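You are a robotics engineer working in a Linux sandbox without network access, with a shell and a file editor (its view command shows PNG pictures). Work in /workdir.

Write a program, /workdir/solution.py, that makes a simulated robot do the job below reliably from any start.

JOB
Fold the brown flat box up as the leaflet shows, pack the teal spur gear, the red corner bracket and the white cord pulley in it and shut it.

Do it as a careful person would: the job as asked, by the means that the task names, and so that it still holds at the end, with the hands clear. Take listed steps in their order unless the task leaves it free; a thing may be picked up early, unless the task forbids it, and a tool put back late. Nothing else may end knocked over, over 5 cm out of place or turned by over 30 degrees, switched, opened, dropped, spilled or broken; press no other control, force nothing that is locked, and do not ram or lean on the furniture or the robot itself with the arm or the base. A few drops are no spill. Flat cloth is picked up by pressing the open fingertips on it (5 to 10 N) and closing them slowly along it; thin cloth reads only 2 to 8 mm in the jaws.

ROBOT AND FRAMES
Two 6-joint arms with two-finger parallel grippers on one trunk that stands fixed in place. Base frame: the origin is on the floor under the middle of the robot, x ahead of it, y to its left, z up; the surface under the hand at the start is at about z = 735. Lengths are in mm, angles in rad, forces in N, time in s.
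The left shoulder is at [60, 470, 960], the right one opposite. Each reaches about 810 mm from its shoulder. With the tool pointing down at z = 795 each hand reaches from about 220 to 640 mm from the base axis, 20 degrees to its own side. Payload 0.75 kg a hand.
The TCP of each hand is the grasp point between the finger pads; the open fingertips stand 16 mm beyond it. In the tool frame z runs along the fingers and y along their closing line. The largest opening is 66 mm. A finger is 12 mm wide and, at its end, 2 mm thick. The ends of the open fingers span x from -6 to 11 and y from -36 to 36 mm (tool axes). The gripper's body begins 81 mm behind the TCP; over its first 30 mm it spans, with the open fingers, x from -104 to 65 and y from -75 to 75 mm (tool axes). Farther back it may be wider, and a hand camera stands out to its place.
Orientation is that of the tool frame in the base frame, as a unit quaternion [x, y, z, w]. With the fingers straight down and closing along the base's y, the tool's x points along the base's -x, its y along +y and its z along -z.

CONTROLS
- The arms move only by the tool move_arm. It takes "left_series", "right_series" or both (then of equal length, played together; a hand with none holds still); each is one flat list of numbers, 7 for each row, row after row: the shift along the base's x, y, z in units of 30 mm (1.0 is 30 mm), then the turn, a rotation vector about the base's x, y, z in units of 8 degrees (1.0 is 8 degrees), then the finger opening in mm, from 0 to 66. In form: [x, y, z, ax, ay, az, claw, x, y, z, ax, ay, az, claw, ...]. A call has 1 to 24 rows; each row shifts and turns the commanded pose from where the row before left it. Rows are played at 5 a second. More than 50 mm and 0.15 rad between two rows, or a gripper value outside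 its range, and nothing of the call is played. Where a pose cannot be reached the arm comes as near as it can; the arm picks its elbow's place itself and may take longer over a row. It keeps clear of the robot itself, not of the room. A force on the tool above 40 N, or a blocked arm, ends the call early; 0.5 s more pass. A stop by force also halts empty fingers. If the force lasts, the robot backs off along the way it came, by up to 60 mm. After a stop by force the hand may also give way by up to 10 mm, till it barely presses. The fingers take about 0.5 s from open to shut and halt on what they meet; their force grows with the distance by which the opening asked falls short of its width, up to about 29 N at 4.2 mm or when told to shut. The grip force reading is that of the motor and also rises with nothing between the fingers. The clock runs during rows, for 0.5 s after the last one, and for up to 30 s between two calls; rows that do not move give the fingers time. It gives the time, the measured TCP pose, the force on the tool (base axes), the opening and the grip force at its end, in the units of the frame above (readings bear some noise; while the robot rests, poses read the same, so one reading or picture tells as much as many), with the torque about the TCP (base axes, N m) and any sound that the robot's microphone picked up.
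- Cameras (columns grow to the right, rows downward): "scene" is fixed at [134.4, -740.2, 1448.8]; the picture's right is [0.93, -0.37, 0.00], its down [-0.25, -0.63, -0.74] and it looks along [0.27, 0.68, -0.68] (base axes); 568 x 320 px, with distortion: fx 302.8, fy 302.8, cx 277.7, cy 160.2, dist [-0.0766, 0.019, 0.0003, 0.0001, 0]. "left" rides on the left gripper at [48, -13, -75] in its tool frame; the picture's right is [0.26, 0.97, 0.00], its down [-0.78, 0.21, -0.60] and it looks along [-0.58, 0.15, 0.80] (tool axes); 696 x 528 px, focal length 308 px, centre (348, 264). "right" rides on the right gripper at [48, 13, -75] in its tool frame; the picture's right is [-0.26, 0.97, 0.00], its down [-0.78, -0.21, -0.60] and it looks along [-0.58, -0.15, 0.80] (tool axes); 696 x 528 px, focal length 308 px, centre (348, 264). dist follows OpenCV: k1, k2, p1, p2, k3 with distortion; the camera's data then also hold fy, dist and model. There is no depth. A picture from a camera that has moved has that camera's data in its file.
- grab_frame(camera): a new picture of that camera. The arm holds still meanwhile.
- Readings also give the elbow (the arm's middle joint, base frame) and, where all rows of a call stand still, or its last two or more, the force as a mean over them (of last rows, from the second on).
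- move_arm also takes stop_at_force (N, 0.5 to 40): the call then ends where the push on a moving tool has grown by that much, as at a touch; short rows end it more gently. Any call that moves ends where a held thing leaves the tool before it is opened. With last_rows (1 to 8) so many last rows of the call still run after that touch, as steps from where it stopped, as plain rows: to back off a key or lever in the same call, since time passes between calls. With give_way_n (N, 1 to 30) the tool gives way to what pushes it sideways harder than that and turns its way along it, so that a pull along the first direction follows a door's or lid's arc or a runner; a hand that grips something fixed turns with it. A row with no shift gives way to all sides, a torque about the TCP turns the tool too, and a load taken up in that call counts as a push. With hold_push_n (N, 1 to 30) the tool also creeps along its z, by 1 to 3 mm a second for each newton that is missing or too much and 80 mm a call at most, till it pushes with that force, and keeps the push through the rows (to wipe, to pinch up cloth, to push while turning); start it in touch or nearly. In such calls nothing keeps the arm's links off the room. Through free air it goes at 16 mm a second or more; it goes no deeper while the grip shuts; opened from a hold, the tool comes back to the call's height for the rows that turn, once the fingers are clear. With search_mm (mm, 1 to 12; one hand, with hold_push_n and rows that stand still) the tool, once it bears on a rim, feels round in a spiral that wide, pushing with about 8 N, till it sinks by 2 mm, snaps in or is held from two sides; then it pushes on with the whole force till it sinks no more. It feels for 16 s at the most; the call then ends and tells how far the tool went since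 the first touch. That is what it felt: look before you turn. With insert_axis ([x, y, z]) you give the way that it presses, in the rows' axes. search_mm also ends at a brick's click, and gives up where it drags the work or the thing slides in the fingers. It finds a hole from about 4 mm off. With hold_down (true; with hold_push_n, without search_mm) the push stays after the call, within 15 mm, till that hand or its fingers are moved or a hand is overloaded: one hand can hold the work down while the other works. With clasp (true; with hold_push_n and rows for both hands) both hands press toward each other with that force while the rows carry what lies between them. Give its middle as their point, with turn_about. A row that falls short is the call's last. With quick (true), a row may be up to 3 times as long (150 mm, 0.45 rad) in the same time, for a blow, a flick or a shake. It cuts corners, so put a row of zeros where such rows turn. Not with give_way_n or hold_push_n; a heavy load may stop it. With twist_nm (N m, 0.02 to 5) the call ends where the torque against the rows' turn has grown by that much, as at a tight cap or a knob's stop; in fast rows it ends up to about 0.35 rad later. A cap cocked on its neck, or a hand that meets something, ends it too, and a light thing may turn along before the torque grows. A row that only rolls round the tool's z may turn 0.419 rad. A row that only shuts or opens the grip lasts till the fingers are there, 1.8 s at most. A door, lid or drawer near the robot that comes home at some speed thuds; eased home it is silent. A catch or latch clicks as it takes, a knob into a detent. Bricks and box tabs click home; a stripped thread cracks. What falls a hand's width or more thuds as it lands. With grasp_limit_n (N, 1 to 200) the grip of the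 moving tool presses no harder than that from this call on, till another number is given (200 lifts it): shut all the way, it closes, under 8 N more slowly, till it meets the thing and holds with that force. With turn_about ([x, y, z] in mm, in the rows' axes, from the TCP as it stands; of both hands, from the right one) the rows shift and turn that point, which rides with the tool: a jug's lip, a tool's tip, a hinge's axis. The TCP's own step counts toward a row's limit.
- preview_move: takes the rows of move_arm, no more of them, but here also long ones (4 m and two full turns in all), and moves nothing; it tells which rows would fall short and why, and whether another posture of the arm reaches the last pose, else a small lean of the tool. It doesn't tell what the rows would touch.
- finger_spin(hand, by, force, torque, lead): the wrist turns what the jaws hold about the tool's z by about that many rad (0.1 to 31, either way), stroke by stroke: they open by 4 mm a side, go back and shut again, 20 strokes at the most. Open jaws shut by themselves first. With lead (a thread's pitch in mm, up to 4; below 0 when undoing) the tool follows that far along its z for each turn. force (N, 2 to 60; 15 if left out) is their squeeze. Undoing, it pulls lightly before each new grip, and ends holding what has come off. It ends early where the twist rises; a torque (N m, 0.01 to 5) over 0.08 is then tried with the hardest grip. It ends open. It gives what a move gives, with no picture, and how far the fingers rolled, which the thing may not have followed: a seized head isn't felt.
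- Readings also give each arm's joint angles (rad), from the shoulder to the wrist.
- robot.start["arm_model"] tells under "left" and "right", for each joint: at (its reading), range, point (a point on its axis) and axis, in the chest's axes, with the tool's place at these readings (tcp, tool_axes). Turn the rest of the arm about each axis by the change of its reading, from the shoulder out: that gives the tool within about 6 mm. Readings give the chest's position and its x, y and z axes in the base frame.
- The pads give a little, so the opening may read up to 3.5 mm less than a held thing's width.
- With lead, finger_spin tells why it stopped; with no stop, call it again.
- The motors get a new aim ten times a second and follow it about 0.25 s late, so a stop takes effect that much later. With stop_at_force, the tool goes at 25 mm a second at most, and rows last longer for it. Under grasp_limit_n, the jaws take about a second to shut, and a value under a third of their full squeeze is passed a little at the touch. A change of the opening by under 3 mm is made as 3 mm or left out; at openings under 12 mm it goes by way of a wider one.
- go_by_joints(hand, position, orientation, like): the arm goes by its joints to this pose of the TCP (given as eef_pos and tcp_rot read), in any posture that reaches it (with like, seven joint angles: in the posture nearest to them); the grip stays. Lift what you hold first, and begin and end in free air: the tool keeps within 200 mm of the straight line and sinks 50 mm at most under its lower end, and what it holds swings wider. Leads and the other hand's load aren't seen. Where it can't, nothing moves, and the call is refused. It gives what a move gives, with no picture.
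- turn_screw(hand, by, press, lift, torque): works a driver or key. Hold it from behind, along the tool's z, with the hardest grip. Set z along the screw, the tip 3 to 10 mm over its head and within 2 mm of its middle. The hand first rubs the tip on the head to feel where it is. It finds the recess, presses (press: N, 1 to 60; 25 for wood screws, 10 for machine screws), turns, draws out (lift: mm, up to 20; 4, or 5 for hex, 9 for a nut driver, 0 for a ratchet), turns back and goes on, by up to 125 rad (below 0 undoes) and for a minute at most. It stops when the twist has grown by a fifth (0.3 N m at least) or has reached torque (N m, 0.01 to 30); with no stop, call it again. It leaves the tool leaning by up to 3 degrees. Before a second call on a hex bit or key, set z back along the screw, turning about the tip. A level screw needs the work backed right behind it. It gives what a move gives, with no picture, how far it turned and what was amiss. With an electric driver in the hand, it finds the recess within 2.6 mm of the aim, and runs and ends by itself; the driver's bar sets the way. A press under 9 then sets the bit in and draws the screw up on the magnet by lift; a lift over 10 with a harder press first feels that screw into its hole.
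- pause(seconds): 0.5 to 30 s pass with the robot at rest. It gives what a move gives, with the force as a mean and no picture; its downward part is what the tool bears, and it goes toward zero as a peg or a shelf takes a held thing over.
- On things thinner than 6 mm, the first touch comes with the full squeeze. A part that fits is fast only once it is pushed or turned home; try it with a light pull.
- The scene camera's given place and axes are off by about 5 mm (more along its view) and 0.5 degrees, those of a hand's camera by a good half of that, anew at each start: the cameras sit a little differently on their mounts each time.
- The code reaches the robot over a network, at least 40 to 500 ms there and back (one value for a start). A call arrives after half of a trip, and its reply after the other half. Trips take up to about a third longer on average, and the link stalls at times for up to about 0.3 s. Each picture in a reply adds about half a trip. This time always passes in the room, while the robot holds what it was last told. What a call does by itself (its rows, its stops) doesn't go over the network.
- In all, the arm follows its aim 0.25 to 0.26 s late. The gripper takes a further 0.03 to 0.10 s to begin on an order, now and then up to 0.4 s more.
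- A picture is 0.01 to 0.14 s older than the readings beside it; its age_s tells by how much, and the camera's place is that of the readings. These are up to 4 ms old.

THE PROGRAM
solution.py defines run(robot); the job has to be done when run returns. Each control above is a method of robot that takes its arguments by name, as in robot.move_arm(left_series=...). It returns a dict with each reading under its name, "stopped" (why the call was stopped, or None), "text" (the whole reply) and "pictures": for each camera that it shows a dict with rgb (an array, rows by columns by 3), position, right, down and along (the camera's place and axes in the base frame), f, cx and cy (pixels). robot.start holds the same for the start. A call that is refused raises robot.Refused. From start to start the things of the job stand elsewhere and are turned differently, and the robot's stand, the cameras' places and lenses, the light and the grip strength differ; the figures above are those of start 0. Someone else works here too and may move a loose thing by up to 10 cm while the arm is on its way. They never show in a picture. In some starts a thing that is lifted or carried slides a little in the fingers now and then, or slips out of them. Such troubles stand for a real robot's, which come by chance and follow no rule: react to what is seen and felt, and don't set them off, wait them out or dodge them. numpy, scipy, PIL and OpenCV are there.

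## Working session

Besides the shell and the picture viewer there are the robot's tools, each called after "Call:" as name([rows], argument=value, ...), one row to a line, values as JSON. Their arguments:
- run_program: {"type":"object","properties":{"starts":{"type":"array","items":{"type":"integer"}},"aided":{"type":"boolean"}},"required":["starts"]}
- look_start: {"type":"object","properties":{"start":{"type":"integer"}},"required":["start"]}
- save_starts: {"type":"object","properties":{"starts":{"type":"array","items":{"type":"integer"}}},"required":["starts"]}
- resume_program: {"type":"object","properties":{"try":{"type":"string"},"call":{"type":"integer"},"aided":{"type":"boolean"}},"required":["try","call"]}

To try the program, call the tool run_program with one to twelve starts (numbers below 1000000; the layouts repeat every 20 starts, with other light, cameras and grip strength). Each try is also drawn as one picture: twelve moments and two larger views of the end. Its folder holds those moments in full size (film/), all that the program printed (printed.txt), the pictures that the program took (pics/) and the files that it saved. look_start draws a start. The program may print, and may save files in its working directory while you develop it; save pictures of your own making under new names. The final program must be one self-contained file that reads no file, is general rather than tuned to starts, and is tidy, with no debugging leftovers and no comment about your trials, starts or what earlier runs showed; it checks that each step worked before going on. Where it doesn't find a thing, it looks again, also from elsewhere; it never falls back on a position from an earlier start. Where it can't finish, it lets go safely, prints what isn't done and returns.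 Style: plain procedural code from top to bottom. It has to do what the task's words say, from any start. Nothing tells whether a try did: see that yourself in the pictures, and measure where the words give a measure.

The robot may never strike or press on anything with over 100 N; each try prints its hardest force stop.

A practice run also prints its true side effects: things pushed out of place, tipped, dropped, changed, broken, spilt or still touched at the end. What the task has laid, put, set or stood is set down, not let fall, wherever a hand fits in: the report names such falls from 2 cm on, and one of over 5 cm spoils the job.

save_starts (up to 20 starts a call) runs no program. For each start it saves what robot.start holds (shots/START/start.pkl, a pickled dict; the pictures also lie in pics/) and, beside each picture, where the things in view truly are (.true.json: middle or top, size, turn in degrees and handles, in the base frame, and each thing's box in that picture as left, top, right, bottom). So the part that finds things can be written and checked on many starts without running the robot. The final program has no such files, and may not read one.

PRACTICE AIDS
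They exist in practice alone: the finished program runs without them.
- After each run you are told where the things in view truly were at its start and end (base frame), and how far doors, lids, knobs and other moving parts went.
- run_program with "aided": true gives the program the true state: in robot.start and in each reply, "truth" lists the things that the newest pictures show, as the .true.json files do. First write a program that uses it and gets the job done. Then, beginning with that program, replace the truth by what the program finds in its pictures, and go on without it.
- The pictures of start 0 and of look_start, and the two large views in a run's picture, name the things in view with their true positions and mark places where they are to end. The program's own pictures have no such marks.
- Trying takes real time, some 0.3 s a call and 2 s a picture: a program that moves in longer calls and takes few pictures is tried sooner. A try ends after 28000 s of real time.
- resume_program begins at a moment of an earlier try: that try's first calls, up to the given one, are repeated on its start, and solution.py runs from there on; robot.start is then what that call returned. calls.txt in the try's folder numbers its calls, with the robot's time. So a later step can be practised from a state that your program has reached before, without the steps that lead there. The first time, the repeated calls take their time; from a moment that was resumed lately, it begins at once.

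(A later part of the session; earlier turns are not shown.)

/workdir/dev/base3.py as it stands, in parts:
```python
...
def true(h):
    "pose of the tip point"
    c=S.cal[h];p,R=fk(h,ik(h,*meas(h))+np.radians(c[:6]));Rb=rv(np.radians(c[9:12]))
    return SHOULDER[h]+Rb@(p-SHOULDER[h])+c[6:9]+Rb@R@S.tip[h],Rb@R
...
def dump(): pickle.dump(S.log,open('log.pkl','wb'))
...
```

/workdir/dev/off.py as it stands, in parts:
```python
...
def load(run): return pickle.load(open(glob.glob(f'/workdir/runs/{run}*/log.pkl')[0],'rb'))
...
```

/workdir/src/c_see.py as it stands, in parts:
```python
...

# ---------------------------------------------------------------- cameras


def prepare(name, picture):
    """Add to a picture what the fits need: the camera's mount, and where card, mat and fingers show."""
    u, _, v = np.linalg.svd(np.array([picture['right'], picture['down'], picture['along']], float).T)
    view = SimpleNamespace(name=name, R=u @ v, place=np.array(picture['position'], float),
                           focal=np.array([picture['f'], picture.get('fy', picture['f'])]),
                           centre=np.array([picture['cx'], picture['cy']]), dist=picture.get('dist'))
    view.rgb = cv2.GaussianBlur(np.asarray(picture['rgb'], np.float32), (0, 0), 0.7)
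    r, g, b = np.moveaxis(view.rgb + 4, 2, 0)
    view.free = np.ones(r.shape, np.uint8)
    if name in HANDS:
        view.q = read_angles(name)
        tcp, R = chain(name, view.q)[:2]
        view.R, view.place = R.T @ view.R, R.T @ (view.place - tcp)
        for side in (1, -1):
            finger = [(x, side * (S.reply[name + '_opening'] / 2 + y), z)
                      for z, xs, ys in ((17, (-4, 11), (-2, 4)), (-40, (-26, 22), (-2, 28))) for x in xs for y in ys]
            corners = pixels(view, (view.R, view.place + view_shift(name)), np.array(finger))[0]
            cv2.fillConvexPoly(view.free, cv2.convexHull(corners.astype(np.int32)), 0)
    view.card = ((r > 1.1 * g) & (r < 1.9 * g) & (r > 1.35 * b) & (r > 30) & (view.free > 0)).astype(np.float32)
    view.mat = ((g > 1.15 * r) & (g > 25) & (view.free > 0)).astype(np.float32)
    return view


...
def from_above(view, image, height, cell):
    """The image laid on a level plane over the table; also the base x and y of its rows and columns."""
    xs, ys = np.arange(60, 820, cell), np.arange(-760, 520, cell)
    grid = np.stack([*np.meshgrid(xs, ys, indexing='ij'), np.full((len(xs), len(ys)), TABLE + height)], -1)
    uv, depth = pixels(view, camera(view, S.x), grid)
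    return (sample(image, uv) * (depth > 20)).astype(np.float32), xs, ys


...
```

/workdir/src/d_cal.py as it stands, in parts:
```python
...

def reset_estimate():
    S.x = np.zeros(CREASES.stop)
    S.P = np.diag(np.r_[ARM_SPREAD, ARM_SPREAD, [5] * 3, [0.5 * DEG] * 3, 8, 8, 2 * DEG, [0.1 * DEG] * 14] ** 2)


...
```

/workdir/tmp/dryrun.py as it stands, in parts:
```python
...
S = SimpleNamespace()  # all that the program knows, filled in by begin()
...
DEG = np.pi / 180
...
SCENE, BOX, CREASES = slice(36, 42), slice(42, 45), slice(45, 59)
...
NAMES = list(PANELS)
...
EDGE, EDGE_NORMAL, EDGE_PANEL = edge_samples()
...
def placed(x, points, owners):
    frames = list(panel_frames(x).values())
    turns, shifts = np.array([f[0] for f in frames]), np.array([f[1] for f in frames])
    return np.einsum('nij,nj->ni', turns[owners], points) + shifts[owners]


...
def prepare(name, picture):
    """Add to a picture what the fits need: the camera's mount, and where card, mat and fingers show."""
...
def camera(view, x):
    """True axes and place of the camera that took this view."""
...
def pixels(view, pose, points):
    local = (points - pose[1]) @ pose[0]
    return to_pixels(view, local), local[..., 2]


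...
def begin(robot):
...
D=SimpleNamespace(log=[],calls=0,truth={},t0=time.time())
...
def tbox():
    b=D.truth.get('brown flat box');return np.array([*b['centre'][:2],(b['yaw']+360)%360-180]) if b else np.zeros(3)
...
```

```bash
cd /workdir; head -c 1500 shots/100/pics/000_scene.true.json; echo; cat dev/hooks.py; cat src/a_arm.py src/b_move.py
```

```text
{"time_s": 0.0, "things": [{"name": "brown flat box", "centre": [399.0, -103.0, 736.0], "size": [183.0, 173.0, 3.0], "yaw": -178.0, "tilt": 0, "foot_top_z": [735.0, 738.0], "box": [252, 151, 350, 226]}, {"name": "teal spur gear", "centre": [566.0, 233.0, 743.0], "size": [47.0, 47.0, 17.0], "yaw": -23.0, "tilt": 0, "foot_top_z": [735.0, 752.0], "box": [140, 196, 160, 214]}, {"name": "brown flat box inside", "top": [399.0, -104.0, 738.0], "size": [156.0, 136.0], "yaw": -178.0}, {"name": "red corner bracket", "centre": [398.0, 203.0, 743.0], "size": [56.0, 30.0, 17.0], "yaw": -174.0, "tilt": 0, "foot_top_z": [735.0, 752.0], "box": [181, 233, 207, 259]}, {"name": "white cord pulley", "centre": [473.0, 208.0, 743.0], "size": [42.0, 42.0, 16.0], "yaw": -98.0, "tilt": 0, "foot_top_z": [735.0, 751.0], "box": [167, 216, 187, 234]}, {"name": "brown flat box back wall", "centre": [403.0, -216.0, 736.0], "moves": "turns", "axis": [-1.0, -0.04, 0.0], "pivot": [402.0, -189.0, 736.0], "now": -0.0, "shut_open": [90.0, 0.0], "box": [303, 142, 365, 190]}, {"name": "brown flat box left side", "centre": [517.0, -98.0, 736.0], "moves": "turns", "axis": [0.04, -1.0, 0.0], "pivot": [490.0, -99.0, 736.0], "now": 0.0, "shut_open": [90.0, 0.0], "box": [241, 141, 302, 180]}, {"name": "brown flat box right side", "centre": [281.0, -107.0, 736.0], "moves": "turns", "axis": [-0.04, 1.0, 0.0], "pivot": [307.0, -106.0, 736.0], "now": 0.0, "shut_open":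 [90.0, 0.0], "box": [300, 191, 366, 240]}, {"name": "bro
# ---- development hooks
import pickle,time,os,copy
D=SimpleNamespace(log=[],calls=0,truth={},t0=time.time())
def fmt(v): return ','.join(f'{x:.1f}' for x in v)
def say(*a):
    with open('dbg.txt','a') as f: print(*[fmt(x) if isinstance(x,np.ndarray) else (round(x,1) if isinstance(x,float) else x) for x in a],file=f)
class Spy:
    def __init__(s,r): s.r=r;s.start=r.start;s.Refused=r.Refused;s.note(r.start)
    def note(s,r):
        D.fresh={t['name']:t for t in r.get('truth') or []};D.truth.update(D.fresh)
    def __getattr__(s,n):
        def f(**k):
            r=getattr(s.r,n)(**k);D.calls+=1;s.note(r)
            extra=[l for l in r.get('text','').split('\n') if not l.startswith(('left_','right_','chest','time_s','right joints','left joints','stops so far'))]
            if n=='move_arm' and (extra or r['stopped']): say('  !',D.calls,r['stopped'],' '.join(extra)[:200])
            if n=='grab_frame': D.pic=r['pictures'][k['camera']]
            return r
        return f
TN={'far side':'left side','near side':'right side','far front ear':'left front ear','far back ear':'left back ear','near front ear':'right front ear','near back ear':'right back ear','far wing':'left lid wing','near wing':'right lid wing','flap':'lid flap'}
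def tang(n):
    t=D.truth.get('brown flat box '+TN.get(n,n));return t['now'] if t else 0.
def abbr(n): return ''.join(w[0] for w in n.split()).upper() if n!='flap' else 'FL'
def tbox():
    b=D.truth.get('brown flat box');return np.array([*b['centre'][:2],(b['yaw']+360)%360-180]) if b else np.zeros(3)
def state():
    b=D.truth.get('brown flat box',{})
    return f"T[{','.join('%.0f'%v for v in tbox())}{' tilt%s'%b['tilt'] if b.get('tilt') else ''} "+' '.join(f"{abbr(n)}{tang(n):.0f}{'' if 'brown flat box '+TN.get(n,n) in D.fresh else '?'}" for n in NAMES[1:] if abs(tang(n))>1.5)+']'
def est(): return f"E[{fmt(S.x[BOX]/[1,1,DEG])} "+' '.join(f"{abbr(n)}{angle(n):.0f}" for n in NAMES[1:] if abs(angle(n))>1.5)+']'
def rep(tag,*hs): say(tag,*[f"{h[0]} {fmt(in_box(where(h)))} e {fmt(box_axes().T@(S.aim[h][0]-where(h)))} F{np.linalg.norm(S.reply[h+'_wrist_force']):.0f}" for h in hs],state())
def snapshot(): return copy.deepcopy({k:v for k,v in vars(S).items() if k!='robot' and k!='reply'})|{'reply':{k:v for k,v in S.reply.items() if k not in('pictures','arm_model')}}
_snap=snap
def snap(name):
    v=_snap(name);D.log.append(dict(name=name,pic=D.pic,S=snapshot(),truth=copy.deepcopy(D.truth),call=D.calls));return v
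_fit=fit
def fit(view,*a):
    t=time.time();r=_fit(view,*a)
    if D.verbose: say(f' fit#{len(D.log)-1}',view.name,round(r,2)*100,est(),state())
    return r
D.verbose=True
def checkpoint(name):
    pickle.dump((snapshot(),D.truth),open(f'cp_{name}.pkl','wb'));say('== checkpoint',name,'call',D.calls)
def restore(robot,path):
    s,t=pickle.load(open(path,'rb'));S.felt={h:np.array([0,0,2.5]) for h in HANDS};vars(S).update(s);S.clicked=False;S.robot=robot;S.reply=robot.start;D.truth={**t,**D.truth}
def run(robot):
    try: main(Spy(robot))
    finally: pickle.dump(D.log,open('log.pkl','wb'));say('real',round(time.time()-D.t0),'calls',D.calls)
def cheat():
    "estimate := truth + gauge offset"
    S.x[BOX]=(tbox()+D.gauge)*[1,1,DEG]
    for n in NAMES[1:]: S.x[INDEX[n]]=tang(n)*DEG
D.gauge=np.array([3.4,-5.3,0])
def peek(hand,x,y,turn=0,lean=20,toward=0,dist=250,z=25):
    t=at(x,y,z);r=heading(hand,t);go_to(hand,view_of(hand,t,tool(r+turn,lean,r+toward),dist));v=snap(hand);say('peek',len(D.log)-1,state());return v
_learn_lag=learn_lag
def learn_lag(h):
    A=lag_terms(h,S.angles[h],S.way[h]);miss=inverse(h,*S.command[h])-read_angles(h)-A@S.lag[h];d=jacobian(h,S.angles[h])@miss
    if np.linalg.norm(d[:3])>4.5: say('  lag miss',h,d[:3],d[3:]/DEG)
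    _learn_lag(h)
_take_over=take_over
def take_over(h):
    _take_over(h);say('  take over',h,S.command[h][0]-read_pose(h)[0])
def parts_report():
    return ' | '.join(f"{n.split()[-1][:4]} {fmt(S.parts[n].place[:2]) if n in S.parts else None} {S.parts[n].flaw if n in S.parts else 0:.0f} T{D.truth[n]['centre'] if n in D.truth else None}" for n in PARTS)
def steps(first=0,last=99):
    D.verbose=False
    for i,(what,step) in list(enumerate(STEPS))[first:last]:
        say('#### STEP',i,what,'t',S.reply['time_s'],'real',round(time.time()-D.t0))
        try: ok=step()
        except Exception as e:
            import traceback;say('EXC',traceback.format_exc()[-600:]);ok=False
        say('#### RESULT',i,ok,est(),state());checkpoint(f's{i}')
        if not ok: return False
    return True
"""Fold the flat mailer box, pack the three parts in it and shut it.

Lengths are in mm, forces in N.  Angles are in degrees where a step names them and in rad in the
estimate.  The box frame lies on the table under the middle of the box's floor: Y points to the
front wall, X to the side that is far from the robot, Z up.
"""
import re
from types import SimpleNamespace

import cv2
import numpy as np
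from scipy.ndimage import map_coordinates
from scipy.spatial.transform import Rotation

S = SimpleNamespace()  # all that the program knows, filled in by begin()
HANDS = ('left', 'right')
TABLE = 735.0
DEG = np.pi / 180

# ---------------------------------------------------------------- geometry of the arms

MIRROR = {'left': -1.0, 'right': 1.0}
SHOULDER = {'left': np.array([60.0, 470, 960]), 'right': np.array([60.0, -470, 960])}
UPPER_ARM, FOREARM, HAND = np.array([59.55, 0, 300]), 300.0, 199.8
JOINT_MIN = np.array([-3.0, -1.75, 0.36, -3.0, -1.8, -3.0])
JOINT_MAX = np.array([3.0, 1.19, 3.05, 3.0, 2.15, 3.0])
TIP = np.array([3.4, 0, 15.3])  # middle of the shut fingertips' end, tool frame
OPEN = 66.0


def rot(vector):
    return cv2.Rodrigues(np.array(vector, float))[0]


def unrot(R):
    return Rotation.from_matrix(R).as_rotvec()


def rot_y(a):
    return rot([0, a, 0])


def rot_z(a):
    return rot([0, 0, a])


def unit(v):
    return np.array(v, float) / np.linalg.norm(v)


def chain(hand, q):
    """TCP, tool axes, and a point and the axis of each joint."""
    m, shoulder = MIRROR[hand], SHOULDER[hand]
    R0 = rot_z(m * q[0])
    R1 = R0 @ rot_y(q[1])
    R2 = R1 @ rot_y(q[2])
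    R3 = R2 @ rot_z(m * q[3])
    R4 = R3 @ rot_y(q[4])
    R5 = R4 @ rot_z(m * q[5])
    elbow = shoulder + R1 @ UPPER_ARM
    wrist = elbow + FOREARM * R2[:, 2]
    points = np.array([shoulder, shoulder, elbow, wrist, wrist, wrist])
    axes = np.array([[0, 0, m], R0[:, 1], R1[:, 1], m * R2[:, 2], R3[:, 1], m * R4[:, 2]])
    return wrist + HAND * R5[:, 2], R5, points, axes


def jacobian(hand, q):
    tcp, _, points, axes = chain(hand, q)
    return np.vstack([np.cross(axes, tcp - points).T, axes.T])


def inverse(hand, tcp, R):
    """Joint angles for a TCP pose, with the arm stretched toward it if it lies too far."""
    m, w = MIRROR[hand], tcp - HAND * R[:, 2] - SHOULDER[hand]
    upper, crank = np.linalg.norm(UPPER_ARM), np.arctan2(UPPER_ARM[0], UPPER_ARM[2])
    flex = np.arccos(np.clip((w @ w - upper ** 2 - FOREARM ** 2) / (2 * upper * FOREARM), -1, 1))
    q1 = (np.arctan2(np.hypot(w[0], w[1]), w[2]) - crank
          - np.arctan2(FOREARM * np.sin(flex), upper + FOREARM * np.cos(flex)))
    waist = np.arctan2(w[1], w[0])
    M = (rot_z(waist) @ rot_y(q1 + flex + crank)).T @ R
    return np.array([m * waist, q1, flex + crank, m * np.arctan2(M[1, 2], M[0, 2]),
                     np.arccos(np.clip(M[2, 2], -1, 1)), m * np.arctan2(M[2, 1], -M[2, 0])])


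def tool(yaw, lean=0.0, toward=0.0):
    """Fingers down with the camera looking along heading yaw, then the tips leant toward a heading."""
    t = toward * DEG
    return rot(lean * DEG * np.array([np.sin(t), -np.cos(t), 0])) @ rot_z(yaw * DEG) @ np.diag([-1.0, 1, -1])


# The estimate S.x (covariance S.P) holds for each arm its joints' zero errors, its base's shift and
# turn and its camera's shift and turn; then the scene camera's, the box's pose and its creases' angles.
ARM = {'left': slice(0, 18), 'right': slice(18, 36)}
SCENE, BOX, CREASES = slice(36, 42), slice(42, 45), slice(45, 59)
ARM_SPREAD = np.r_[np.array([1.2, 0.7, 0.7, 2.5, 2.5, 2.5]) * DEG, 6, 6, 3, [0.3 * DEG] * 3, 4, 4, 4, [0.3 * DEG] * 3]


def true_tool(hand, q, x):
    """Where the TCP truly is when the motors read q."""
    c = x[ARM[hand]]
    tcp, R = chain(hand, q + c[:6])[:2]
    base = rot(c[9:12])
    return SHOULDER[hand] + base @ (tcp - SHOULDER[hand]) + c[6:9], base @ R


def motor_angles(hand, tcp, R):
    c = S.x[ARM[hand]]
    base = rot(c[9:12])
    return inverse(hand, SHOULDER[hand] + base.T @ (tcp - c[6:9] - SHOULDER[hand]), base.T @ R) - c[:6]


def reachable(hand, tip, R):
    q = motor_angles(hand, tip - R @ TIP, R)
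    return bool((q > JOINT_MIN).all() and (q < JOINT_MAX).all() and q[2] > 0.5 and q[4] > 0.3)


def read_pose(hand):
    return np.array(S.reply[hand + '_eef_pos']), Rotation.from_quat(S.reply[hand + '_tcp_rot']).as_matrix()


def read_angles(hand):
    return inverse(hand, *read_pose(hand))


def where(hand):
    """True place of the point of the tool that is being steered."""
    tcp, R = true_tool(hand, read_angles(hand), S.x)
    return tcp + R @ S.point[hand]


# ---------------------------------------------------------------- moving the soft arms

STIFFNESS = np.array([82, 210, 245, 43, 82, 20]) * 1000.0  # N mm / rad
# How far the joints lag their command: a constant pose offset (6), sag under three masses, friction (6).
LAG = np.array([-1, 0, -2, 0, 0, 0, -0.6, -0.9, -0.1, 4.3, 11.3, 9, 3, 3, 4])
LAG_SPREAD = np.array([1.5, 1.5, 3, 3, 3, 7, 0.15, 0.08, 0.03, 1, 1, 1, 0.7, 0.7, 1.3])
LOST_TRACK = np.diag(np.r_[[5] * 3, [10] * 3, [0] * 9] ** 2)  # doubt added when the robot has changed the command
NO_FORCE = np.zeros(3)


def lag_terms(hand, q, way):
    _, R, points, axes = chain(hand, q)
    masses = ((points[2], 2), (points[3], 3), (points[3] + 100 * R[:, 2], 6))
    weight = np.array([np.sum(axes * np.cross(p - points, [0, 0, -9.81]), 1) * (np.arange(6) < n)
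                       for p, n in masses]).T
    weight[:, 2] -= weight[:, 1]
    load = np.ones(6)
    load[1] = 0.22 + abs(weight[1] @ [1, 1.5, 1]) / 9500
    J = np.linalg.pinv(jacobian(hand, q))
    sag = weight / np.array([43, 265, 227, 10, 37, 10])[:, None]
    return np.hstack([J[:, :3], J[:, 3:] @ R / 1000, sag / 1000, np.diag(way * load) / 1000])


def learn_lag(hand):
    """After a move through free air: refine the lag model by where the arm came to rest."""
    A = lag_terms(hand, S.angles[hand], S.way[hand])
    miss = inverse(hand, *S.command[hand]) - read_angles(hand) - A @ S.lag[hand]
    if S.angles[hand][4] < 0.4 or abs(miss).max() > 0.2:
        return
    noise = np.array([1.5, 1.6, 2.2, 2.2, 2.5, 2.8]) / 1000 * np.where(abs(S.way[hand]) > 0.99, 1, 4)
    P = S.lag_cov[hand] + np.diag(LAG_SPREAD * 0.05) ** 2
    if np.linalg.norm(jacobian(hand, S.angles[hand])[:3] @ miss) > 9:
        P = P + 4 * LOST_TRACK
    K = P @ A.T @ np.linalg.inv(A @ P @ A.T + np.diag(noise ** 2))
    S.lag[hand] = S.lag[hand] + K @ miss
    S.lag_cov[hand] = P - K @ A @ P


def take_over(hand):
    """After a stop the command is the one that bears the arm's weight where it stands."""
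    q = read_angles(hand)
    S.way[hand], S.angles[hand] = np.zeros(6), q
    S.command[hand] = chain(hand, q + lag_terms(hand, q, S.way[hand]) @ S.lag[hand])[:2]
    S.lag_cov[hand] = S.lag_cov[hand] + LOST_TRACK


def steer(hand, point):
    """From now on the aims of this hand mean this point of the tool."""
    place, R, grip, force = S.aim[hand]
    S.aim[hand] = (place + R @ (point - S.point[hand]), R, grip, force)
    S.point[hand] = np.array(point, float)


def aim(place, R, grip, force=NO_FORCE):
    return np.array(place, float), R, grip, np.array(force, float)


def blend(a, b, t):
    return aim(a[0] + (b[0] - a[0]) * t, rot(unrot(b[1] @ a[1].T) * t) @ a[1], a[2] + (b[2] - a[2]) * t,
               a[3] + (b[3] - a[3]) * t)


def row_for(hand, target):
    """One row of move_arm that makes up for the joints' lag and presses with the target's force."""
    place, R, grip, force = target
    q = motor_angles(hand, place - R @ S.point[hand], R)
    S.way[hand] = np.clip(S.way[hand] + (q - S.angles[hand]) / 0.002, -1, 1)
    S.angles[hand] = q
    torque = jacobian(hand, q).T @ np.r_[force, np.cross(R @ S.point[hand], force)]
    tcp, R = chain(hand, q + lag_terms(hand, q, S.way[hand]) @ S.lag[hand] + torque / STIFFNESS)[:2]
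    shift, turn = tcp - S.command[hand][0], unrot(R @ S.command[hand][1].T)
    part = min(1, 48 / (np.linalg.norm(shift) + 1e-9), 0.145 / (np.linalg.norm(turn) + 1e-9))
    S.command[hand] = (S.command[hand][0] + part * shift, rot(part * turn) @ S.command[hand][1])
    return [float(v) for v in np.r_[part * shift / 30, part * turn / (8 * DEG), np.clip(grip, 0, OPEN)]]


def move(step=25.0, wait=0, free=False, carrying=False, **paths):
    """Lead one hand or both through aims (one, or a list), by rows of at most step mm.
    Gives False if a carried thing was lost; a stop by force raises RuntimeError."""
    paths = {h: [S.aim[h]] + (p if isinstance(p, list) else [p]) for h, p in paths.items()}
    todo = []
    for i in range(1, max(len(p) for p in paths.values())):
        legs = {h: (p[min(i - 1, len(p) - 1)], p[min(i, len(p) - 1)]) for h, p in paths.items()}
        count = max(max(np.linalg.norm(b[0] - a[0]) / step, np.linalg.norm(unrot(b[1] @ a[1].T)) / 0.1,
                        np.linalg.norm(b[3] - a[3]) / 3, abs(b[2] - a[2]) / 15) for a, b in legs.values())
        count = max(1, int(np.ceil(count - 0.01)))
        todo += [{h: blend(a, b, k / count) for h, (a, b) in legs.items()} for k in range(1, count + 1)]
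    todo += todo[-1:] * wait
    while todo:
        rows, todo = todo[:24], todo[24:]
        series = {h + '_series': sum((row_for(h, r[h]) for r in rows), []) for h in rows[0]}
        S.reply = S.robot.move_arm(**series)
        S.clicked |= 'click' in str(S.reply.get('heard'))
        for h in re.findall(r'(left|right) hand out of reach', S.reply['text']):
            S.lag_cov[h] = S.lag_cov[h] + LOST_TRACK
        stopped = S.reply['stopped']
        if stopped:
            done = int((re.findall(r'row (\d+)', stopped) or [len(rows)])[0])
            todo = [{**S.aim, **row} for row in rows[done - 1:done] * 3 + rows[done:] + todo]
            for h in HANDS:
                take_over(h)
            if carrying or 'left the tool' not in stopped:
                for h in HANDS:
                    S.aim[h] = aim(where(h), true_tool(h, read_angles(h), S.x)[1], todo[0][h][2])
                if 'left the tool' not in stopped:
                    raise RuntimeError(stopped)
                return False
    for h, path in paths.items():
        S.aim[h] = path[-1]
        if free:
            learn_lag(h)
    return True
```

```bash
cd /workdir; cat > dev/col1.py <<'EOF'
exec(open('dev/off.py').read())
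import json,os
class R0:
    Refused=Exception
    def __init__(s,st): s.start=st
def load_start(n):
    st=pickle.load(open(f'shots/{n}/start.pkl','rb'));begin(R0(st))
    T={}
    for c in ('scene','left','right'):
        T.update({t['name']:t for t in json.load(open(f'shots/{n}/pics/000_{c}.true.json'))['things']})
    D.truth=T;S.x[BOX]=tbox()*[1,1,DEG]
    return st
if __name__=='__main__':
  rows=[]
  for n in sorted(int(d) for d in os.listdir('shots')):
    st=load_start(n);line=f'{n:3d}'
    for c in ('scene','left','right'):
        v=prepare(c,st['pictures'][c])
        uv,d=pixels(v,camera(v,S.x),placed(S.x,EDGE,EDGE_PANEL))
        cov=np.zeros(v.card.shape,np.uint8)
        for i in range(len(NAMES)): cv2.fillPoly(cov,[np.round(np.clip(uv[EDGE_PANEL==i],-5000,5000)).astype(np.int32)],1)
        cov=cv2.morphologyEx(cov,cv2.MORPH_CLOSE,np.ones((5,5)))
        k=9 if c=='scene' else 45
        core=(cv2.erode(cov,np.ones((k,k)))>0)&(v.free>0)
        ring=(cv2.dilate(cov,np.ones((3*k,3*k)))>cv2.dilate(cov,np.ones((k,k))))&(v.free>0)
        p=v.rgb[core]+4;m=v.rgb[ring]+4
        if len(p): p=p[(p[:,0]>1.15*p[:,2])&(p[:,0]>40)]
        if len(m): m=m[(m[:,1]>1.05*m[:,0])&(m[:,1]>40)]
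        if len(p)>200 and len(m)>100:
            a=[np.median(p[:,0]/p[:,1]),np.median(p[:,2]/p[:,1]),np.median(p[:,1]),np.median(m[:,0]/m[:,1]),np.median(m[:,2]/m[:,1]),np.median(m[:,1])]
            rows.append((n,c,*a))
            line+=' | %s card %.2f %.2f %3.0f mat %.2f %.2f %3.0f'%(c[0],*a)
        else: line+=' | '+' '*39
    print(line)
  for c in ('scene','left','right'):
    A=np.array([r[2:] for r in rows if r[1]==c]);print(c,len(A),'mean',A.mean(0).round(3),'sd',A.std(0).round(3),'min',A.min(0).round(2),'max',A.max(0).round(2))
    print('  ratio mat/card',(A[:,3:]/A[:,:3]).mean(0).round(3),(A[:,3:]/A[:,:3]).std(0).round(3))
EOF
python3 dev/col1.py
```

```text
  0 | s card 1.14 0.75  91 mat 0.77 0.86  90 | l card 1.12 0.77  94 mat 0.73 0.87 108 | r card 1.19 0.73 102 mat 0.79 0.83  88
  1 | s card 1.14 0.75  72 mat 0.75 0.85  72 | l card 1.14 0.77  83 mat 0.74 0.87  90 | r card 1.13 0.77  66 mat 0.74 0.88  67
  2 | s card 1.22 0.72  96 mat 0.81 0.82  89 | l card 1.17 0.77 119 mat 0.76 0.87 127 | r card 1.21 0.73 109 mat 0.80 0.83  98
  3 | s card 1.21 0.73  80 mat 0.81 0.82  77 | l card 1.24 0.72  91 mat 0.82 0.82 107 | r card 1.23 0.73  91 mat 0.82 0.81  85
  4 | s card 1.08 0.84  89 mat 0.76 0.98  83 | l card 1.15 0.80  83 mat 0.76 0.91  97 | r card 1.19 0.79  90 mat 0.80 0.88  73
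  5 | s card 1.13 0.76  80 mat 0.77 0.87  77 | l card 1.12 0.76  79 mat 0.74 0.88  97 | r card 1.15 0.74  75 mat 0.75 0.84  65
  6 | s card 1.09 0.79  88 mat 0.74 0.91  90 | l card 1.16 0.75  91 mat 0.78 0.88 117 | r card 1.17 0.75  89 mat 0.78 0.84  86
  7 | s card 1.23 0.71  97 mat 0.82 0.80  94 | l card 1.22 0.73 101 mat 0.81 0.83 114 | r card 1.21 0.73 120 mat 0.81 0.82 107
  8 | s card 1.18 0.74  97 mat 0.80 0.84  99 | l card 1.20 0.74 106 mat 0.80 0.86 134 | r card 1.19 0.73  95 mat 0.79 0.82  96
  9 | s card 1.16 0.76  85 mat 0.79 0.87  91 | l card 1.22 0.75 106 mat 0.81 0.85 113 | r card 1.12 0.77  91 mat 0.76 0.87  93
 10 | s card 1.19 0.72  85 mat 0.81 0.83  88 | l card 1.12 0.74 101 mat 0.74 0.85 125 | r card 1.14 0.75  90 mat 0.76 0.83  78
 11 | s card 1.19 0.75  91 mat 0.79 0.85  92 | l card 1.15 0.78  87 mat 0.76 0.91 108 | r card 1.19 0.76  82 mat 0.80 0.86  85
 12 | s card 1.22 0.71  89 mat 0.83 0.82  89 | l card 1.20 0.73  86 mat 0.78 0.84 102 | r card 1.23 0.72  81 mat 0.82 0.82  80
 13 | s card 1.18 0.77  91 mat 0.82 0.89 105 | l card 1.15 0.76  96 mat 0.74 0.87 102 | r card 1.17 0.75  86 mat 0.78 0.83  82
 14 | s card 1.17 0.74  83 mat 0.80 0.85  91 | l card 1.17 0.75  93 mat 0.77 0.85 103 | r card 1.17 0.74  91 mat 0.79 0.82  91
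 15 | s card 1.17 0.75  80 mat 0.78 0.85  79 | l card 1.15 0.77  83 mat 0.76 0.89  99 | r card 1.18 0.74  77 mat 0.77 0.84  70
 16 | s card 1.11 0.76  90 mat 0.76 0.89  96 | l card 1.16 0.73  98 mat 0.76 0.82 115 | r card 1.13 0.74 105 mat 0.75 0.83  98
 17 | s card 1.20 0.76  80 mat 0.83 0.90  88 | l card 1.14 0.78  82 mat 0.75 0.91 100 | r card 1.15 0.78  92 mat 0.77 0.87  82
 18 | s card 1.20 0.72  87 mat 0.81 0.83  90 | l card 1.16 0.74 109 mat 0.78 0.85 128 | r card 1.16 0.76  90 mat 0.78 0.85  83
 19 | s card 1.19 0.75  87 mat 0.81 0.87  91 | l card 1.16 0.76 121 mat 0.78 0.84 128 | r card 1.18 0.74  84 mat 0.79 0.81  70
100 | s card 1.18 0.73  94 mat 0.79 0.83  84 | l card 1.12 0.77 112 mat 0.73 0.87 131 | r card 1.12 0.77 107 mat 0.75 0.88  99
101 | s card 1.17 0.77  85 mat 0.78 0.86  85 | l card 1.16 0.77 101 mat 0.77 0.88 109 | r card 1.17 0.74  93 mat 0.78 0.84  93
102 | s card 1.18 0.77  79 mat 0.78 0.88  77 | l card 1.15 0.78 102 mat 0.75 0.89 112 | r card 1.20 0.75  88 mat 0.79 0.86  83
103 | s card 1.11 0.76  79 mat 0.74 0.85  75 | l card 1.16 0.76  92 mat 0.76 0.86 109 | r card 1.17 0.70  74 mat 0.78 0.78  69
104 | s card 1.30 0.70  80 mat 0.88 0.80  78 | l card 1.23 0.72  87 mat 0.81 0.84 105 | r card 1.22 0.70  84 mat 0.81 0.80  88
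105 | s card 1.19 0.71  78 mat 0.80 0.81  77 | l card 1.16 0.73 102 mat 0.77 0.84 124 | r card 1.11 0.74  99 mat 0.74 0.83  89
106 | s card 1.22 0.73  67 mat 0.82 0.83  61 | l card 1.14 0.76  85 mat 0.76 0.89  97 | r card 1.20 0.74  85 mat 0.81 0.82  84
107 | s card 1.21 0.71  90 mat 0.81 0.80  82 | l card 1.21 0.71  71 mat 0.79 0.83  86 | r card 1.21 0.71  84 mat 0.80 0.80  76
108 | s card 1.14 0.77  97 mat 0.77 0.88 100 | l card 1.13 0.76  98 mat 0.75 0.88 120 | r card 1.22 0.71  83 mat 0.81 0.81  85
109 | s card 1.15 0.75  81 mat 0.79 0.88  91 | l card 1.13 0.75  88 mat 0.75 0.84  94 | r card 1.21 0.73  88 mat 0.82 0.81  85
110 | s card 1.20 0.83 106 mat 0.82 0.97 112 | l card 1.18 0.75 101 mat 0.76 0.86 119 | r card 1.18 0.75  93 mat 0.78 0.83  76
111 | s card 1.17 0.77  96 mat 0.79 0.88 103 | l card 1.24 0.72  81 mat 0.81 0.83  89 | r card 1.22 0.75  85 mat 0.82 0.84  85
112 | s card 1.16 0.74  89 mat 0.78 0.87  92 | l card 1.11 0.77  90 mat 0.73 0.88 108 | r card 1.08 0.77  77 mat 0.71 0.88  76
113 | s card 1.12 0.79  93 mat 0.73 0.88  98 | l card 1.19 0.76  96 mat 0.78 0.88 116 | r card 1.06 0.81  95 mat 0.71 0.90  95
114 | s card 1.14 0.77  95 mat 0.79 0.90 103 | l card 1.13 0.79 105 mat 0.75 0.90 122 | r card 1.14 0.76  95 mat 0.76 0.86  91
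115 | s card 1.23 0.75  83 mat 0.82 0.84  81 | l card 1.14 0.79  77 mat 0.75 0.92  95 | r card 1.19 0.76  86 mat 0.79 0.85  79
116 | s card 1.12 0.75 119 mat 0.76 0.85 118 | l card 1.15 0.75 101 mat 0.75 0.85 118 | r card 1.11 0.74 106 mat 0.74 0.82  99
117 | s card 1.20 0.74  89 mat 0.82 0.85  96 | l card 1.17 0.74  95 mat 0.78 0.86 115 | r card 1.19 0.74  89 mat 0.80 0.83  86
118 | s card 1.10 0.80  86 mat 0.75 0.92  92 | l card 1.10 0.77  92 mat 0.73 0.90 111 | r card 1.15 0.78  82 mat 0.77 0.87  70
119 | s card 1.20 0.72  92 mat 0.82 0.83  93 | l card 1.20 0.73  98 mat 0.80 0.84 114 | r card 1.17 0.74 115 mat 0.79 0.82 100
120 | s card 1.17 0.72  79 mat 0.79 0.83  80 | l card 1.14 0.72  83 mat 0.75 0.82 102 | r card 1.18 0.73  86 mat 0.79 0.82  71
121 | s card 1.17 0.75  76 mat 0.80 0.88  90 | l card 1.07 0.76  97 mat 0.71 0.87 108 | r card 1.14 0.75  89 mat 0.76 0.84  90
122 | s card 1.20 0.76  84 mat 0.81 0.86  75 | l card 1.18 0.79  93 mat 0.78 0.91 108 | r card 1.15 0.79  92 mat 0.76 0.90  83
123 | s card 1.17 0.76  84 mat 0.78 0.85  84 | l card 1.16 0.76  76 mat 0.75 0.87  92 | r card 1.12 0.77  87 mat 0.75 0.86  84
124 | s card 1.15 0.74  92 mat 0.78 0.84  89 | l card 1.14 0.74  94 mat 0.76 0.86 112 | r card 1.11 0.75  85 mat 0.74 0.84  77
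125 | s card 1.16 0.73  74 mat 0.79 0.85  75 | l card 1.16 0.74  92 mat 0.77 0.86 116 | r card 1.19 0.72  83 mat 0.79 0.80  72
126 | s card 1.15 0.76  79 mat 0.79 0.85  78 | l card 1.15 0.75  84 mat 0.77 0.88 104 | r card 1.15 0.77  88 mat 0.79 0.83  82
127 | s card 1.21 0.75  88 mat 0.82 0.84  89 | l card 1.20 0.74  81 mat 0.80 0.86  96 | r card 1.24 0.70  84 mat 0.83 0.77  75
128 | s card 1.20 0.73  90 mat 0.82 0.83  92 | l card 1.09 0.76  99 mat 0.72 0.88 123 | r card 1.13 0.74  94 mat 0.75 0.85  94
129 | s card 1.13 0.78  87 mat 0.77 0.90  96 | l card 1.14 0.80 103 mat 0.76 0.91 116 | r card 1.13 0.78 110 mat 0.77 0.87 112
130 | s card 1.14 0.77  79 mat 0.75 0.86  80 | l card 1.14 0.76  99 mat 0.75 0.86 116 | r card 1.19 0.74  94 mat 0.79 0.84  95
131 | s card 1.18 0.73  85 mat 0.80 0.84  93 | l card 1.10 0.76 105 mat 0.72 0.87 117 | r card 1.17 0.73  88 mat 0.79 0.82  91
132 | s card 1.18 0.77  77 mat 0.79 0.88  77 | l card 1.17 0.74  92 mat 0.77 0.84 108 | r card 1.17 0.74  96 mat 0.77 0.84  91
133 | s card 1.13 0.77  93 mat 0.74 0.86  98 | l card 1.15 0.74  97 mat 0.76 0.86 118 | r card 1.16 0.75  87 mat 0.77 0.85  87
134 | s card 1.19 0.74  91 mat 0.82 0.87 102 | l card 1.19 0.75  97 mat 0.78 0.85 113 | r card 1.20 0.75  90 mat 0.79 0.85  89
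135 | s card 1.08 0.77  89 mat 0.73 0.87  94 | l card 1.20 0.73 102 mat 0.79 0.85 119 | r card 1.14 0.75  90 mat 0.75 0.84  83
136 | s card 1.15 0.75  85 mat 0.75 0.85  88 | l card 1.14 0.78  96 mat 0.76 0.90 116 | r card 1.17 0.76  90 mat 0.78 0.85  82
137 | s card 1.05 0.78  62 mat 0.72 0.92  70 | l card 1.13 0.76  88 mat 0.75 0.88 105 | r card 1.12 0.75  88 mat 0.74 0.84  74
138 | s card 1.10 0.78  83 mat 0.75 0.90  90 | l card 1.13 0.78 149 mat 0.75 0.90 136 | r card 1.14 0.74  95 mat 0.77 0.82  84
139 | s card 1.23 0.72  79 mat 0.83 0.82  79 | l card 1.18 0.72  88 mat 0.79 0.83 100 | r card 1.18 0.74  87 mat 0.80 0.83  78
scene 60 mean [ 1.166  0.751 86.182  0.788  0.86  88.099] sd [ 0.045  0.027  8.785  0.031  0.036 10.327] min [ 1.05  0.7  61.83  0.72  0.8  61.37] max [  1.3    0.84 119.01   0.88   0.98 118.37]
  ratio mat/card [0.676 1.145 1.022] [0.009 0.018 0.062]
left 60 mean [  1.158   0.754  94.898   0.764   0.866 110.528] sd [ 0.035  0.021 12.191  0.024  0.026 11.376] min [ 1.07  0.71 70.75  0.71  0.82 86.1 ] max [  1.24   0.8  148.73   0.82   0.92 135.54]
  ratio mat/card [0.66  1.148 1.169] [0.006 0.013 0.065]
right 60 mean [ 1.167  0.746 90.299  0.778  0.837 84.598] sd [0.038 0.022 9.606 0.026 0.026 9.857] min [ 1.06  0.7  66.03  0.71  0.77 64.59] max [  1.24   0.81 120.44   0.83   0.9  111.8 ]
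  ratio mat/card [0.667 1.122 0.938] [0.006 0.012 0.061]
```

```bash
cd /workdir; cat dev/ed.py; cat > tmp/e1.py <<'EOF'
exec(open('dev/ed.py').read())
EOF
cp -r src tmp/src_v1
python3 - <<'EOF'
p='/workdir/src/c_see.py';s=open(p).read()
s=s.replace('''# ---------------------------------------------------------------- cameras


def prepare''','''# ---------------------------------------------------------------- cameras

MAT_TINT = np.array([0.777, 1, 0.853])  # the green mat's colour over its green, in a camera without a cast


def without_cast(view):
    """The view's colours, balanced by the mat.  Each camera's cast is refined in every view that shows mat."""
    colours = np.stack([from_above(view, channel * view.free, 0, 10)[0][15:55, 35:105].ravel()
                        for channel in np.moveaxis(view.rgb, 2, 0)], 1)
    colours = colours[(colours[:, 1] > 45) & (colours[:, 1] < 200)]
    tints = colours / colours[:, 1:2] / MAT_TINT
    cast, views = S.cast.get(view.name, (np.ones(3), 0))
    tint = cast
    for reach in (0.16, 0.08, 0.05) if views == 0 else (0.05,):
        alike = tints[abs(tints - tint).max(1) < reach]
        if len(alike) < 100:
            return view.rgb / cast.astype(np.float32)
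        tint = np.median(alike, 0)
    cast = cast + (tint - cast) / (views + 1)
    S.cast[view.name] = cast, views + 1
    return view.rgb / cast.astype(np.float32)


def prepare''')
s=s.replace('''    view.rgb = cv2.GaussianBlur(np.asarray(picture['rgb'], np.float32), (0, 0), 0.7)
    r, g, b = np.moveaxis(view.rgb + 4, 2, 0)
    view.free = np.ones(r.shape, np.uint8)
''','''    view.rgb = cv2.GaussianBlur(np.asarray(picture['rgb'], np.float32), (0, 0), 0.7) + 4
    view.free = np.ones(view.rgb.shape[:2], np.uint8)
''')
s=s.replace('''    view.card = ((r > 1.1 * g)''','''    view.rgb = without_cast(view)
    r, g, b = np.moveaxis(view.rgb, 2, 0)
    view.card = ((r > 1.08 * g)''')
open(p,'w').write(s)
p='/workdir/src/i_parts.py';s=open(p).read()
s=s.replace("np.moveaxis(view.rgb + 4, 2, 0)","np.moveaxis(view.rgb, 2, 0)")
open(p,'w').write(s)
p='/workdir/src/d_cal.py';s=open(p).read()
s=s.replace('''def reset_estimate():
''','''def reset_estimate():
    S.cast = {}
''')
open(p,'w').write(s)
EOF
grep -n "rgb" src/*.py
cat > dev/col2.py <<'EOF'
__name__='x'
exec(open('dev/col1.py').read())
rows=[]
for n in sorted(int(d) for d in os.listdir('shots')):
    st=load_start(n);line=f'{n:3d}'
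    for c in ('scene','left','right'):
        v=prepare(c,st['pictures'][c])
        uv,d=pixels(v,camera(v,S.x),placed(S.x,EDGE,EDGE_PANEL))
        cov=np.zeros(v.card.shape,np.uint8)
        for i in range(len(NAMES)): cv2.fillPoly(cov,[np.round(np.clip(uv[EDGE_PANEL==i],-5000,5000)).astype(np.int32)],1)
        cov=cv2.morphologyEx(cov,cv2.MORPH_CLOSE,np.ones((5,5)))
        k=9 if c=='scene' else 45
        core=(cv2.erode(cov,np.ones((k,k)))>0)&(v.free>0)
        p=v.rgb[core]
        p=p[(p[:,0]>1.15*p[:,2])&(p[:,0]>40)]
        a=[np.median(p[:,0]/p[:,1]),np.median(p[:,2]/p[:,1]),S.cast.get(c,(0,0))[1]]
        rows.append((n,c,*a))
for c in ('scene','left','right'):
    A=np.array([r[2:] for r in rows if r[1]==c]);print(c,len(A),'mean',A.mean(0).round(3),'sd',A.std(0).round(3),'min',A.min(0).round(2),'max',A.max(0).round(2))
    print([r[0] for r in rows if r[1]==c and (r[4]==0 or abs(r[2]-1.165)>0.035)])
EOF
python3 dev/col2.py
```

```text
def sub(f,a,b):
    f='/workdir/'+f;s=open(f).read(); assert s.count(a)==1,(f,a,s.count(a)); open(f,'w').write(s.replace(a,b))
def between(f,a,b,new):
    f='/workdir/'+f;s=open(f).read();i=s.index(a);j=s.index(b,i) if b else len(s);open(f,'w').write(s[:i]+new+s[j:])
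src/c_see.py:111:                        for channel in np.moveaxis(view.rgb, 2, 0)], 1)
src/c_see.py:119:            return view.rgb / cast.astype(np.float32)
src/c_see.py:123:    return view.rgb / cast.astype(np.float32)
src/c_see.py:132:    view.rgb = cv2.GaussianBlur(np.asarray(picture['rgb'], np.float32), (0, 0), 0.7) + 4
src/c_see.py:133:    view.free = np.ones(view.rgb.shape[:2], np.uint8)
src/c_see.py:143:    view.rgb = without_cast(view)
src/c_see.py:144:    r, g, b = np.moveaxis(view.rgb, 2, 0)
src/c_see.py:283:    level = sample(view.rgb[..., 0] - 0.7 * view.rgb[..., 2], line)
src/i_parts.py:17:    r, g, b = np.moveaxis(view.rgb, 2, 0)
scene 60 mean [1.165 0.738 1.   ] sd [0.019 0.011 0.   ] min [1.12 0.72 1.  ] max [1.2  0.77 1.  ]
[13, 121]
left 60 mean [1.177 0.74  1.   ] sd [0.007 0.006 0.   ] min [1.16 0.73 1.  ] max [1.2  0.76 1.  ]
[]
right 60 mean [1.171 0.751 0.983] sd [0.009 0.009 0.128] min [1.15 0.74 0.  ] max [1.19 0.77 1.  ]
[126]
```

```bash
cd /workdir; nproc; ls runs/052*/log.pkl; cat > dev/col3.py <<'EOF'
import sys,glob,pickle,copy,numpy as np
from multiprocessing import Pool
def ns(d):
    g={}
    for f in sorted(glob.glob(d+'/[a-z]_*.py'))+['/workdir/dev/hooks.py']: exec(compile(open(f).read(),f,'exec'),g)
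    g['say']=lambda *a:0; g['D'].verbose=False
    return g
def job(path):
    old,new=ns('/workdir/tmp/src_v1'),ns('/workdir/src')
    L=pickle.load(open(path,'rb'));out=[];cast={}
    for i,e in enumerate(L):
        res=[]
        for g in (old,new):
            vars(g['S']).update(copy.deepcopy(e['S']));g['S'].cast=cast
            v=g['prepare'](e['name'],e['pic'])
            parts={n:g['see_part'](v,n) for n in g['PARTS']} if e['name']=='left' else {}
            sh=g['_fit'](v) if i<24 or i%3==0 else -1
            res.append((sh,g['S'].x.copy(),parts))
        out.append((i,e['name'],res,cast.get(e['name']),{n:e['truth'].get(n,{}).get('centre') for n in old['PARTS']}))
    return path,out
if __name__=='__main__':
    with Pool(4) as p: R=p.map(job,sorted(glob.glob('/workdir/runs/052*/log.pkl')))
    pickle.dump(R,open('/workdir/tmp/col3.pkl','wb'))
EOF
time OMP_NUM_THREADS=1 python3 dev/col3.py
```

```text
2
runs/052_start0/log.pkl
runs/052_start11/log.pkl
runs/052_start12/log.pkl
runs/052_start14/log.pkl
runs/052_start15/log.pkl
runs/052_start16/log.pkl
runs/052_start17/log.pkl
runs/052_start18/log.pkl
runs/052_start19/log.pkl
runs/052_start2/log.pkl
runs/052_start4/log.pkl
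runs/052_start7/log.pkl
real	2m37.382s
user	4m51.665s
sys	0m10.183s
```

```bash
cd /workdir; cat > tmp/c3.py <<'EOF'
import pickle,numpy as np
R=pickle.load(open('tmp/col3.pkl','rb'))
for path,out in R:
    sh=np.array([(r[0][0],r[1][0]) for _,_,r,_,_ in out if r[0][0]>=0])
    ok=sh.max(1)>=0.7
    dx=np.array([np.abs(r[0][1]-r[1][1])[42:44].max() for _,_,r,_,_ in out if min(r[0][0],r[1][0])>=0.7])
    print(path.split('/')[-2],len(out),'share old %.3f new %.3f'%tuple(sh[ok].mean(0)),'min',sh[ok].min(0).round(2),'dx max %.2f'%dx.max(),
      'casts',{c:[ (o[3][0][::2].round(3).tolist()) for o in out if o[1]==c and o[3]][::1000]+[[o[3][0][::2].round(3).tolist() for o in out if o[1]==c and o[3]][-1]] for c in ('left','right')})
    for i,n,r,c,T in out:
        if (r[0][0]>=0.7)!=(r[1][0]>=0.7): print('   fit differs',i,n,round(r[0][0],2),round(r[1][0],2))
        for p in r[0][2]:
            a,b=r[0][2][p],r[1][2][p]
            if (a is None)!=(b is None) or (a and np.linalg.norm(a.place-b.place)>2.0):
                f=lambda q:q and (q.place[:2].round(0).tolist(),round(q.flaw))
                print('   part differs',i,p,f(a),f(b),T[p])
EOF
python3 tmp/c3.py
```

```text
052_start0 74 share old 0.886 new 0.939 min [0.59 0.7 ] dx max 0.04 casts {'left': [[0.961, 1.037], [0.963, 1.008]], 'right': [[1.04, 0.969], [1.028, 0.975]]}
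   fit differs 24 left 0.6 0.7
   fit differs 60 left 0.63 0.75
   fit differs 63 left 0.64 0.75
   fit differs 66 left 0.59 0.76
   fit differs 72 left 0.61 0.79
052_start11 66 share old 0.937 new 0.953 min [0.65 0.73] dx max 0.09 casts {'left': [[0.99, 1.016], [0.988, 1.025]], 'right': [[1.02, 1.076], [1.02, 1.036]]}
   part differs 30 teal spur gear None ([477.0, 185.0], 89) [484.0, 189.0, 743.0]
   fit differs 60 left 0.65 0.73
052_start12 65 share old 0.954 new 0.958 min [0.72 0.74] dx max 0.13 casts {'left': [[1.029, 0.965], [1.023, 0.97]], 'right': [[1.071, 0.962], [1.057, 0.961]]}
   part differs 21 red corner bracket None ([615.0, 273.0], 64) [608.0, 279.0, 743.0]
   part differs 29 red corner bracket None ([615.0, 273.0], 63) [608.0, 279.0, 743.0]
052_start14 74 share old 0.962 new 0.962 min [0.77 0.77] dx max 0.05 casts {'left': [[1.005, 1.025], [0.998, 1.015]], 'right': [[1.024, 1.027], [1.005, 1.003]]}
052_start15 69 share old 0.934 new 0.940 min [0.69 0.69] dx max 0.04 casts {'left': [[0.981, 1.044], [0.983, 1.03]], 'right': [[1.003, 0.984], [1.008, 0.995]]}
   fit differs 57 left 0.72 0.69
   fit differs 60 left 0.69 0.74
   fit differs 66 left 0.7 0.72
052_start16 61 share old 0.910 new 0.957 min [0.75 0.8 ] dx max 0.09 casts {'left': [[0.98, 0.989], [0.985, 0.967]], 'right': [[0.976, 0.974], [0.961, 0.987]]}
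   part differs 20 red corner bracket ([606.0, 162.0], 50) None [612.0, 173.0, 743.0]
052_start17 43 share old 0.937 new 0.966 min [0.7  0.73] dx max 0.06 casts {'left': [[0.969, 1.049], [0.965, 1.043]], 'right': [[0.997, 1.044], [0.989, 1.039]]}
   part differs 26 teal spur gear None ([476.0, 144.0], 53) [469.0, 140.0, 743.0]
052_start18 75 share old 0.949 new 0.950 min [0.73 0.72] dx max 0.03 casts {'left': [[0.998, 0.988], [0.998, 0.981]], 'right': [[1.007, 1.003], [0.996, 1.013]]}
052_start19 77 share old 0.960 new 0.962 min [0.73 0.73] dx max 0.06 casts {'left': [[1.004, 1.026], [1.0, 1.0]], 'right': [[1.023, 0.976], [1.008, 0.985]]}
052_start2 72 share old 0.944 new 0.943 min [0.72 0.7 ] dx max 0.13 casts {'left': [[1.0, 1.03], [0.998, 1.02]], 'right': [[1.032, 0.971], [1.034, 0.978]]}
052_start4 75 share old 0.950 new 0.953 min [0.74 0.73] dx max 0.06 casts {'left': [[0.981, 1.07], [0.98, 1.065]], 'right': [[1.023, 1.047], [1.017, 1.053]]}
052_start7 68 share old 0.926 new 0.933 min [0.71 0.71] dx max 0.12 casts {'left': [[1.044, 0.993], [1.04, 0.963]], 'right': [[1.039, 0.966], [1.033, 0.976]]}
```

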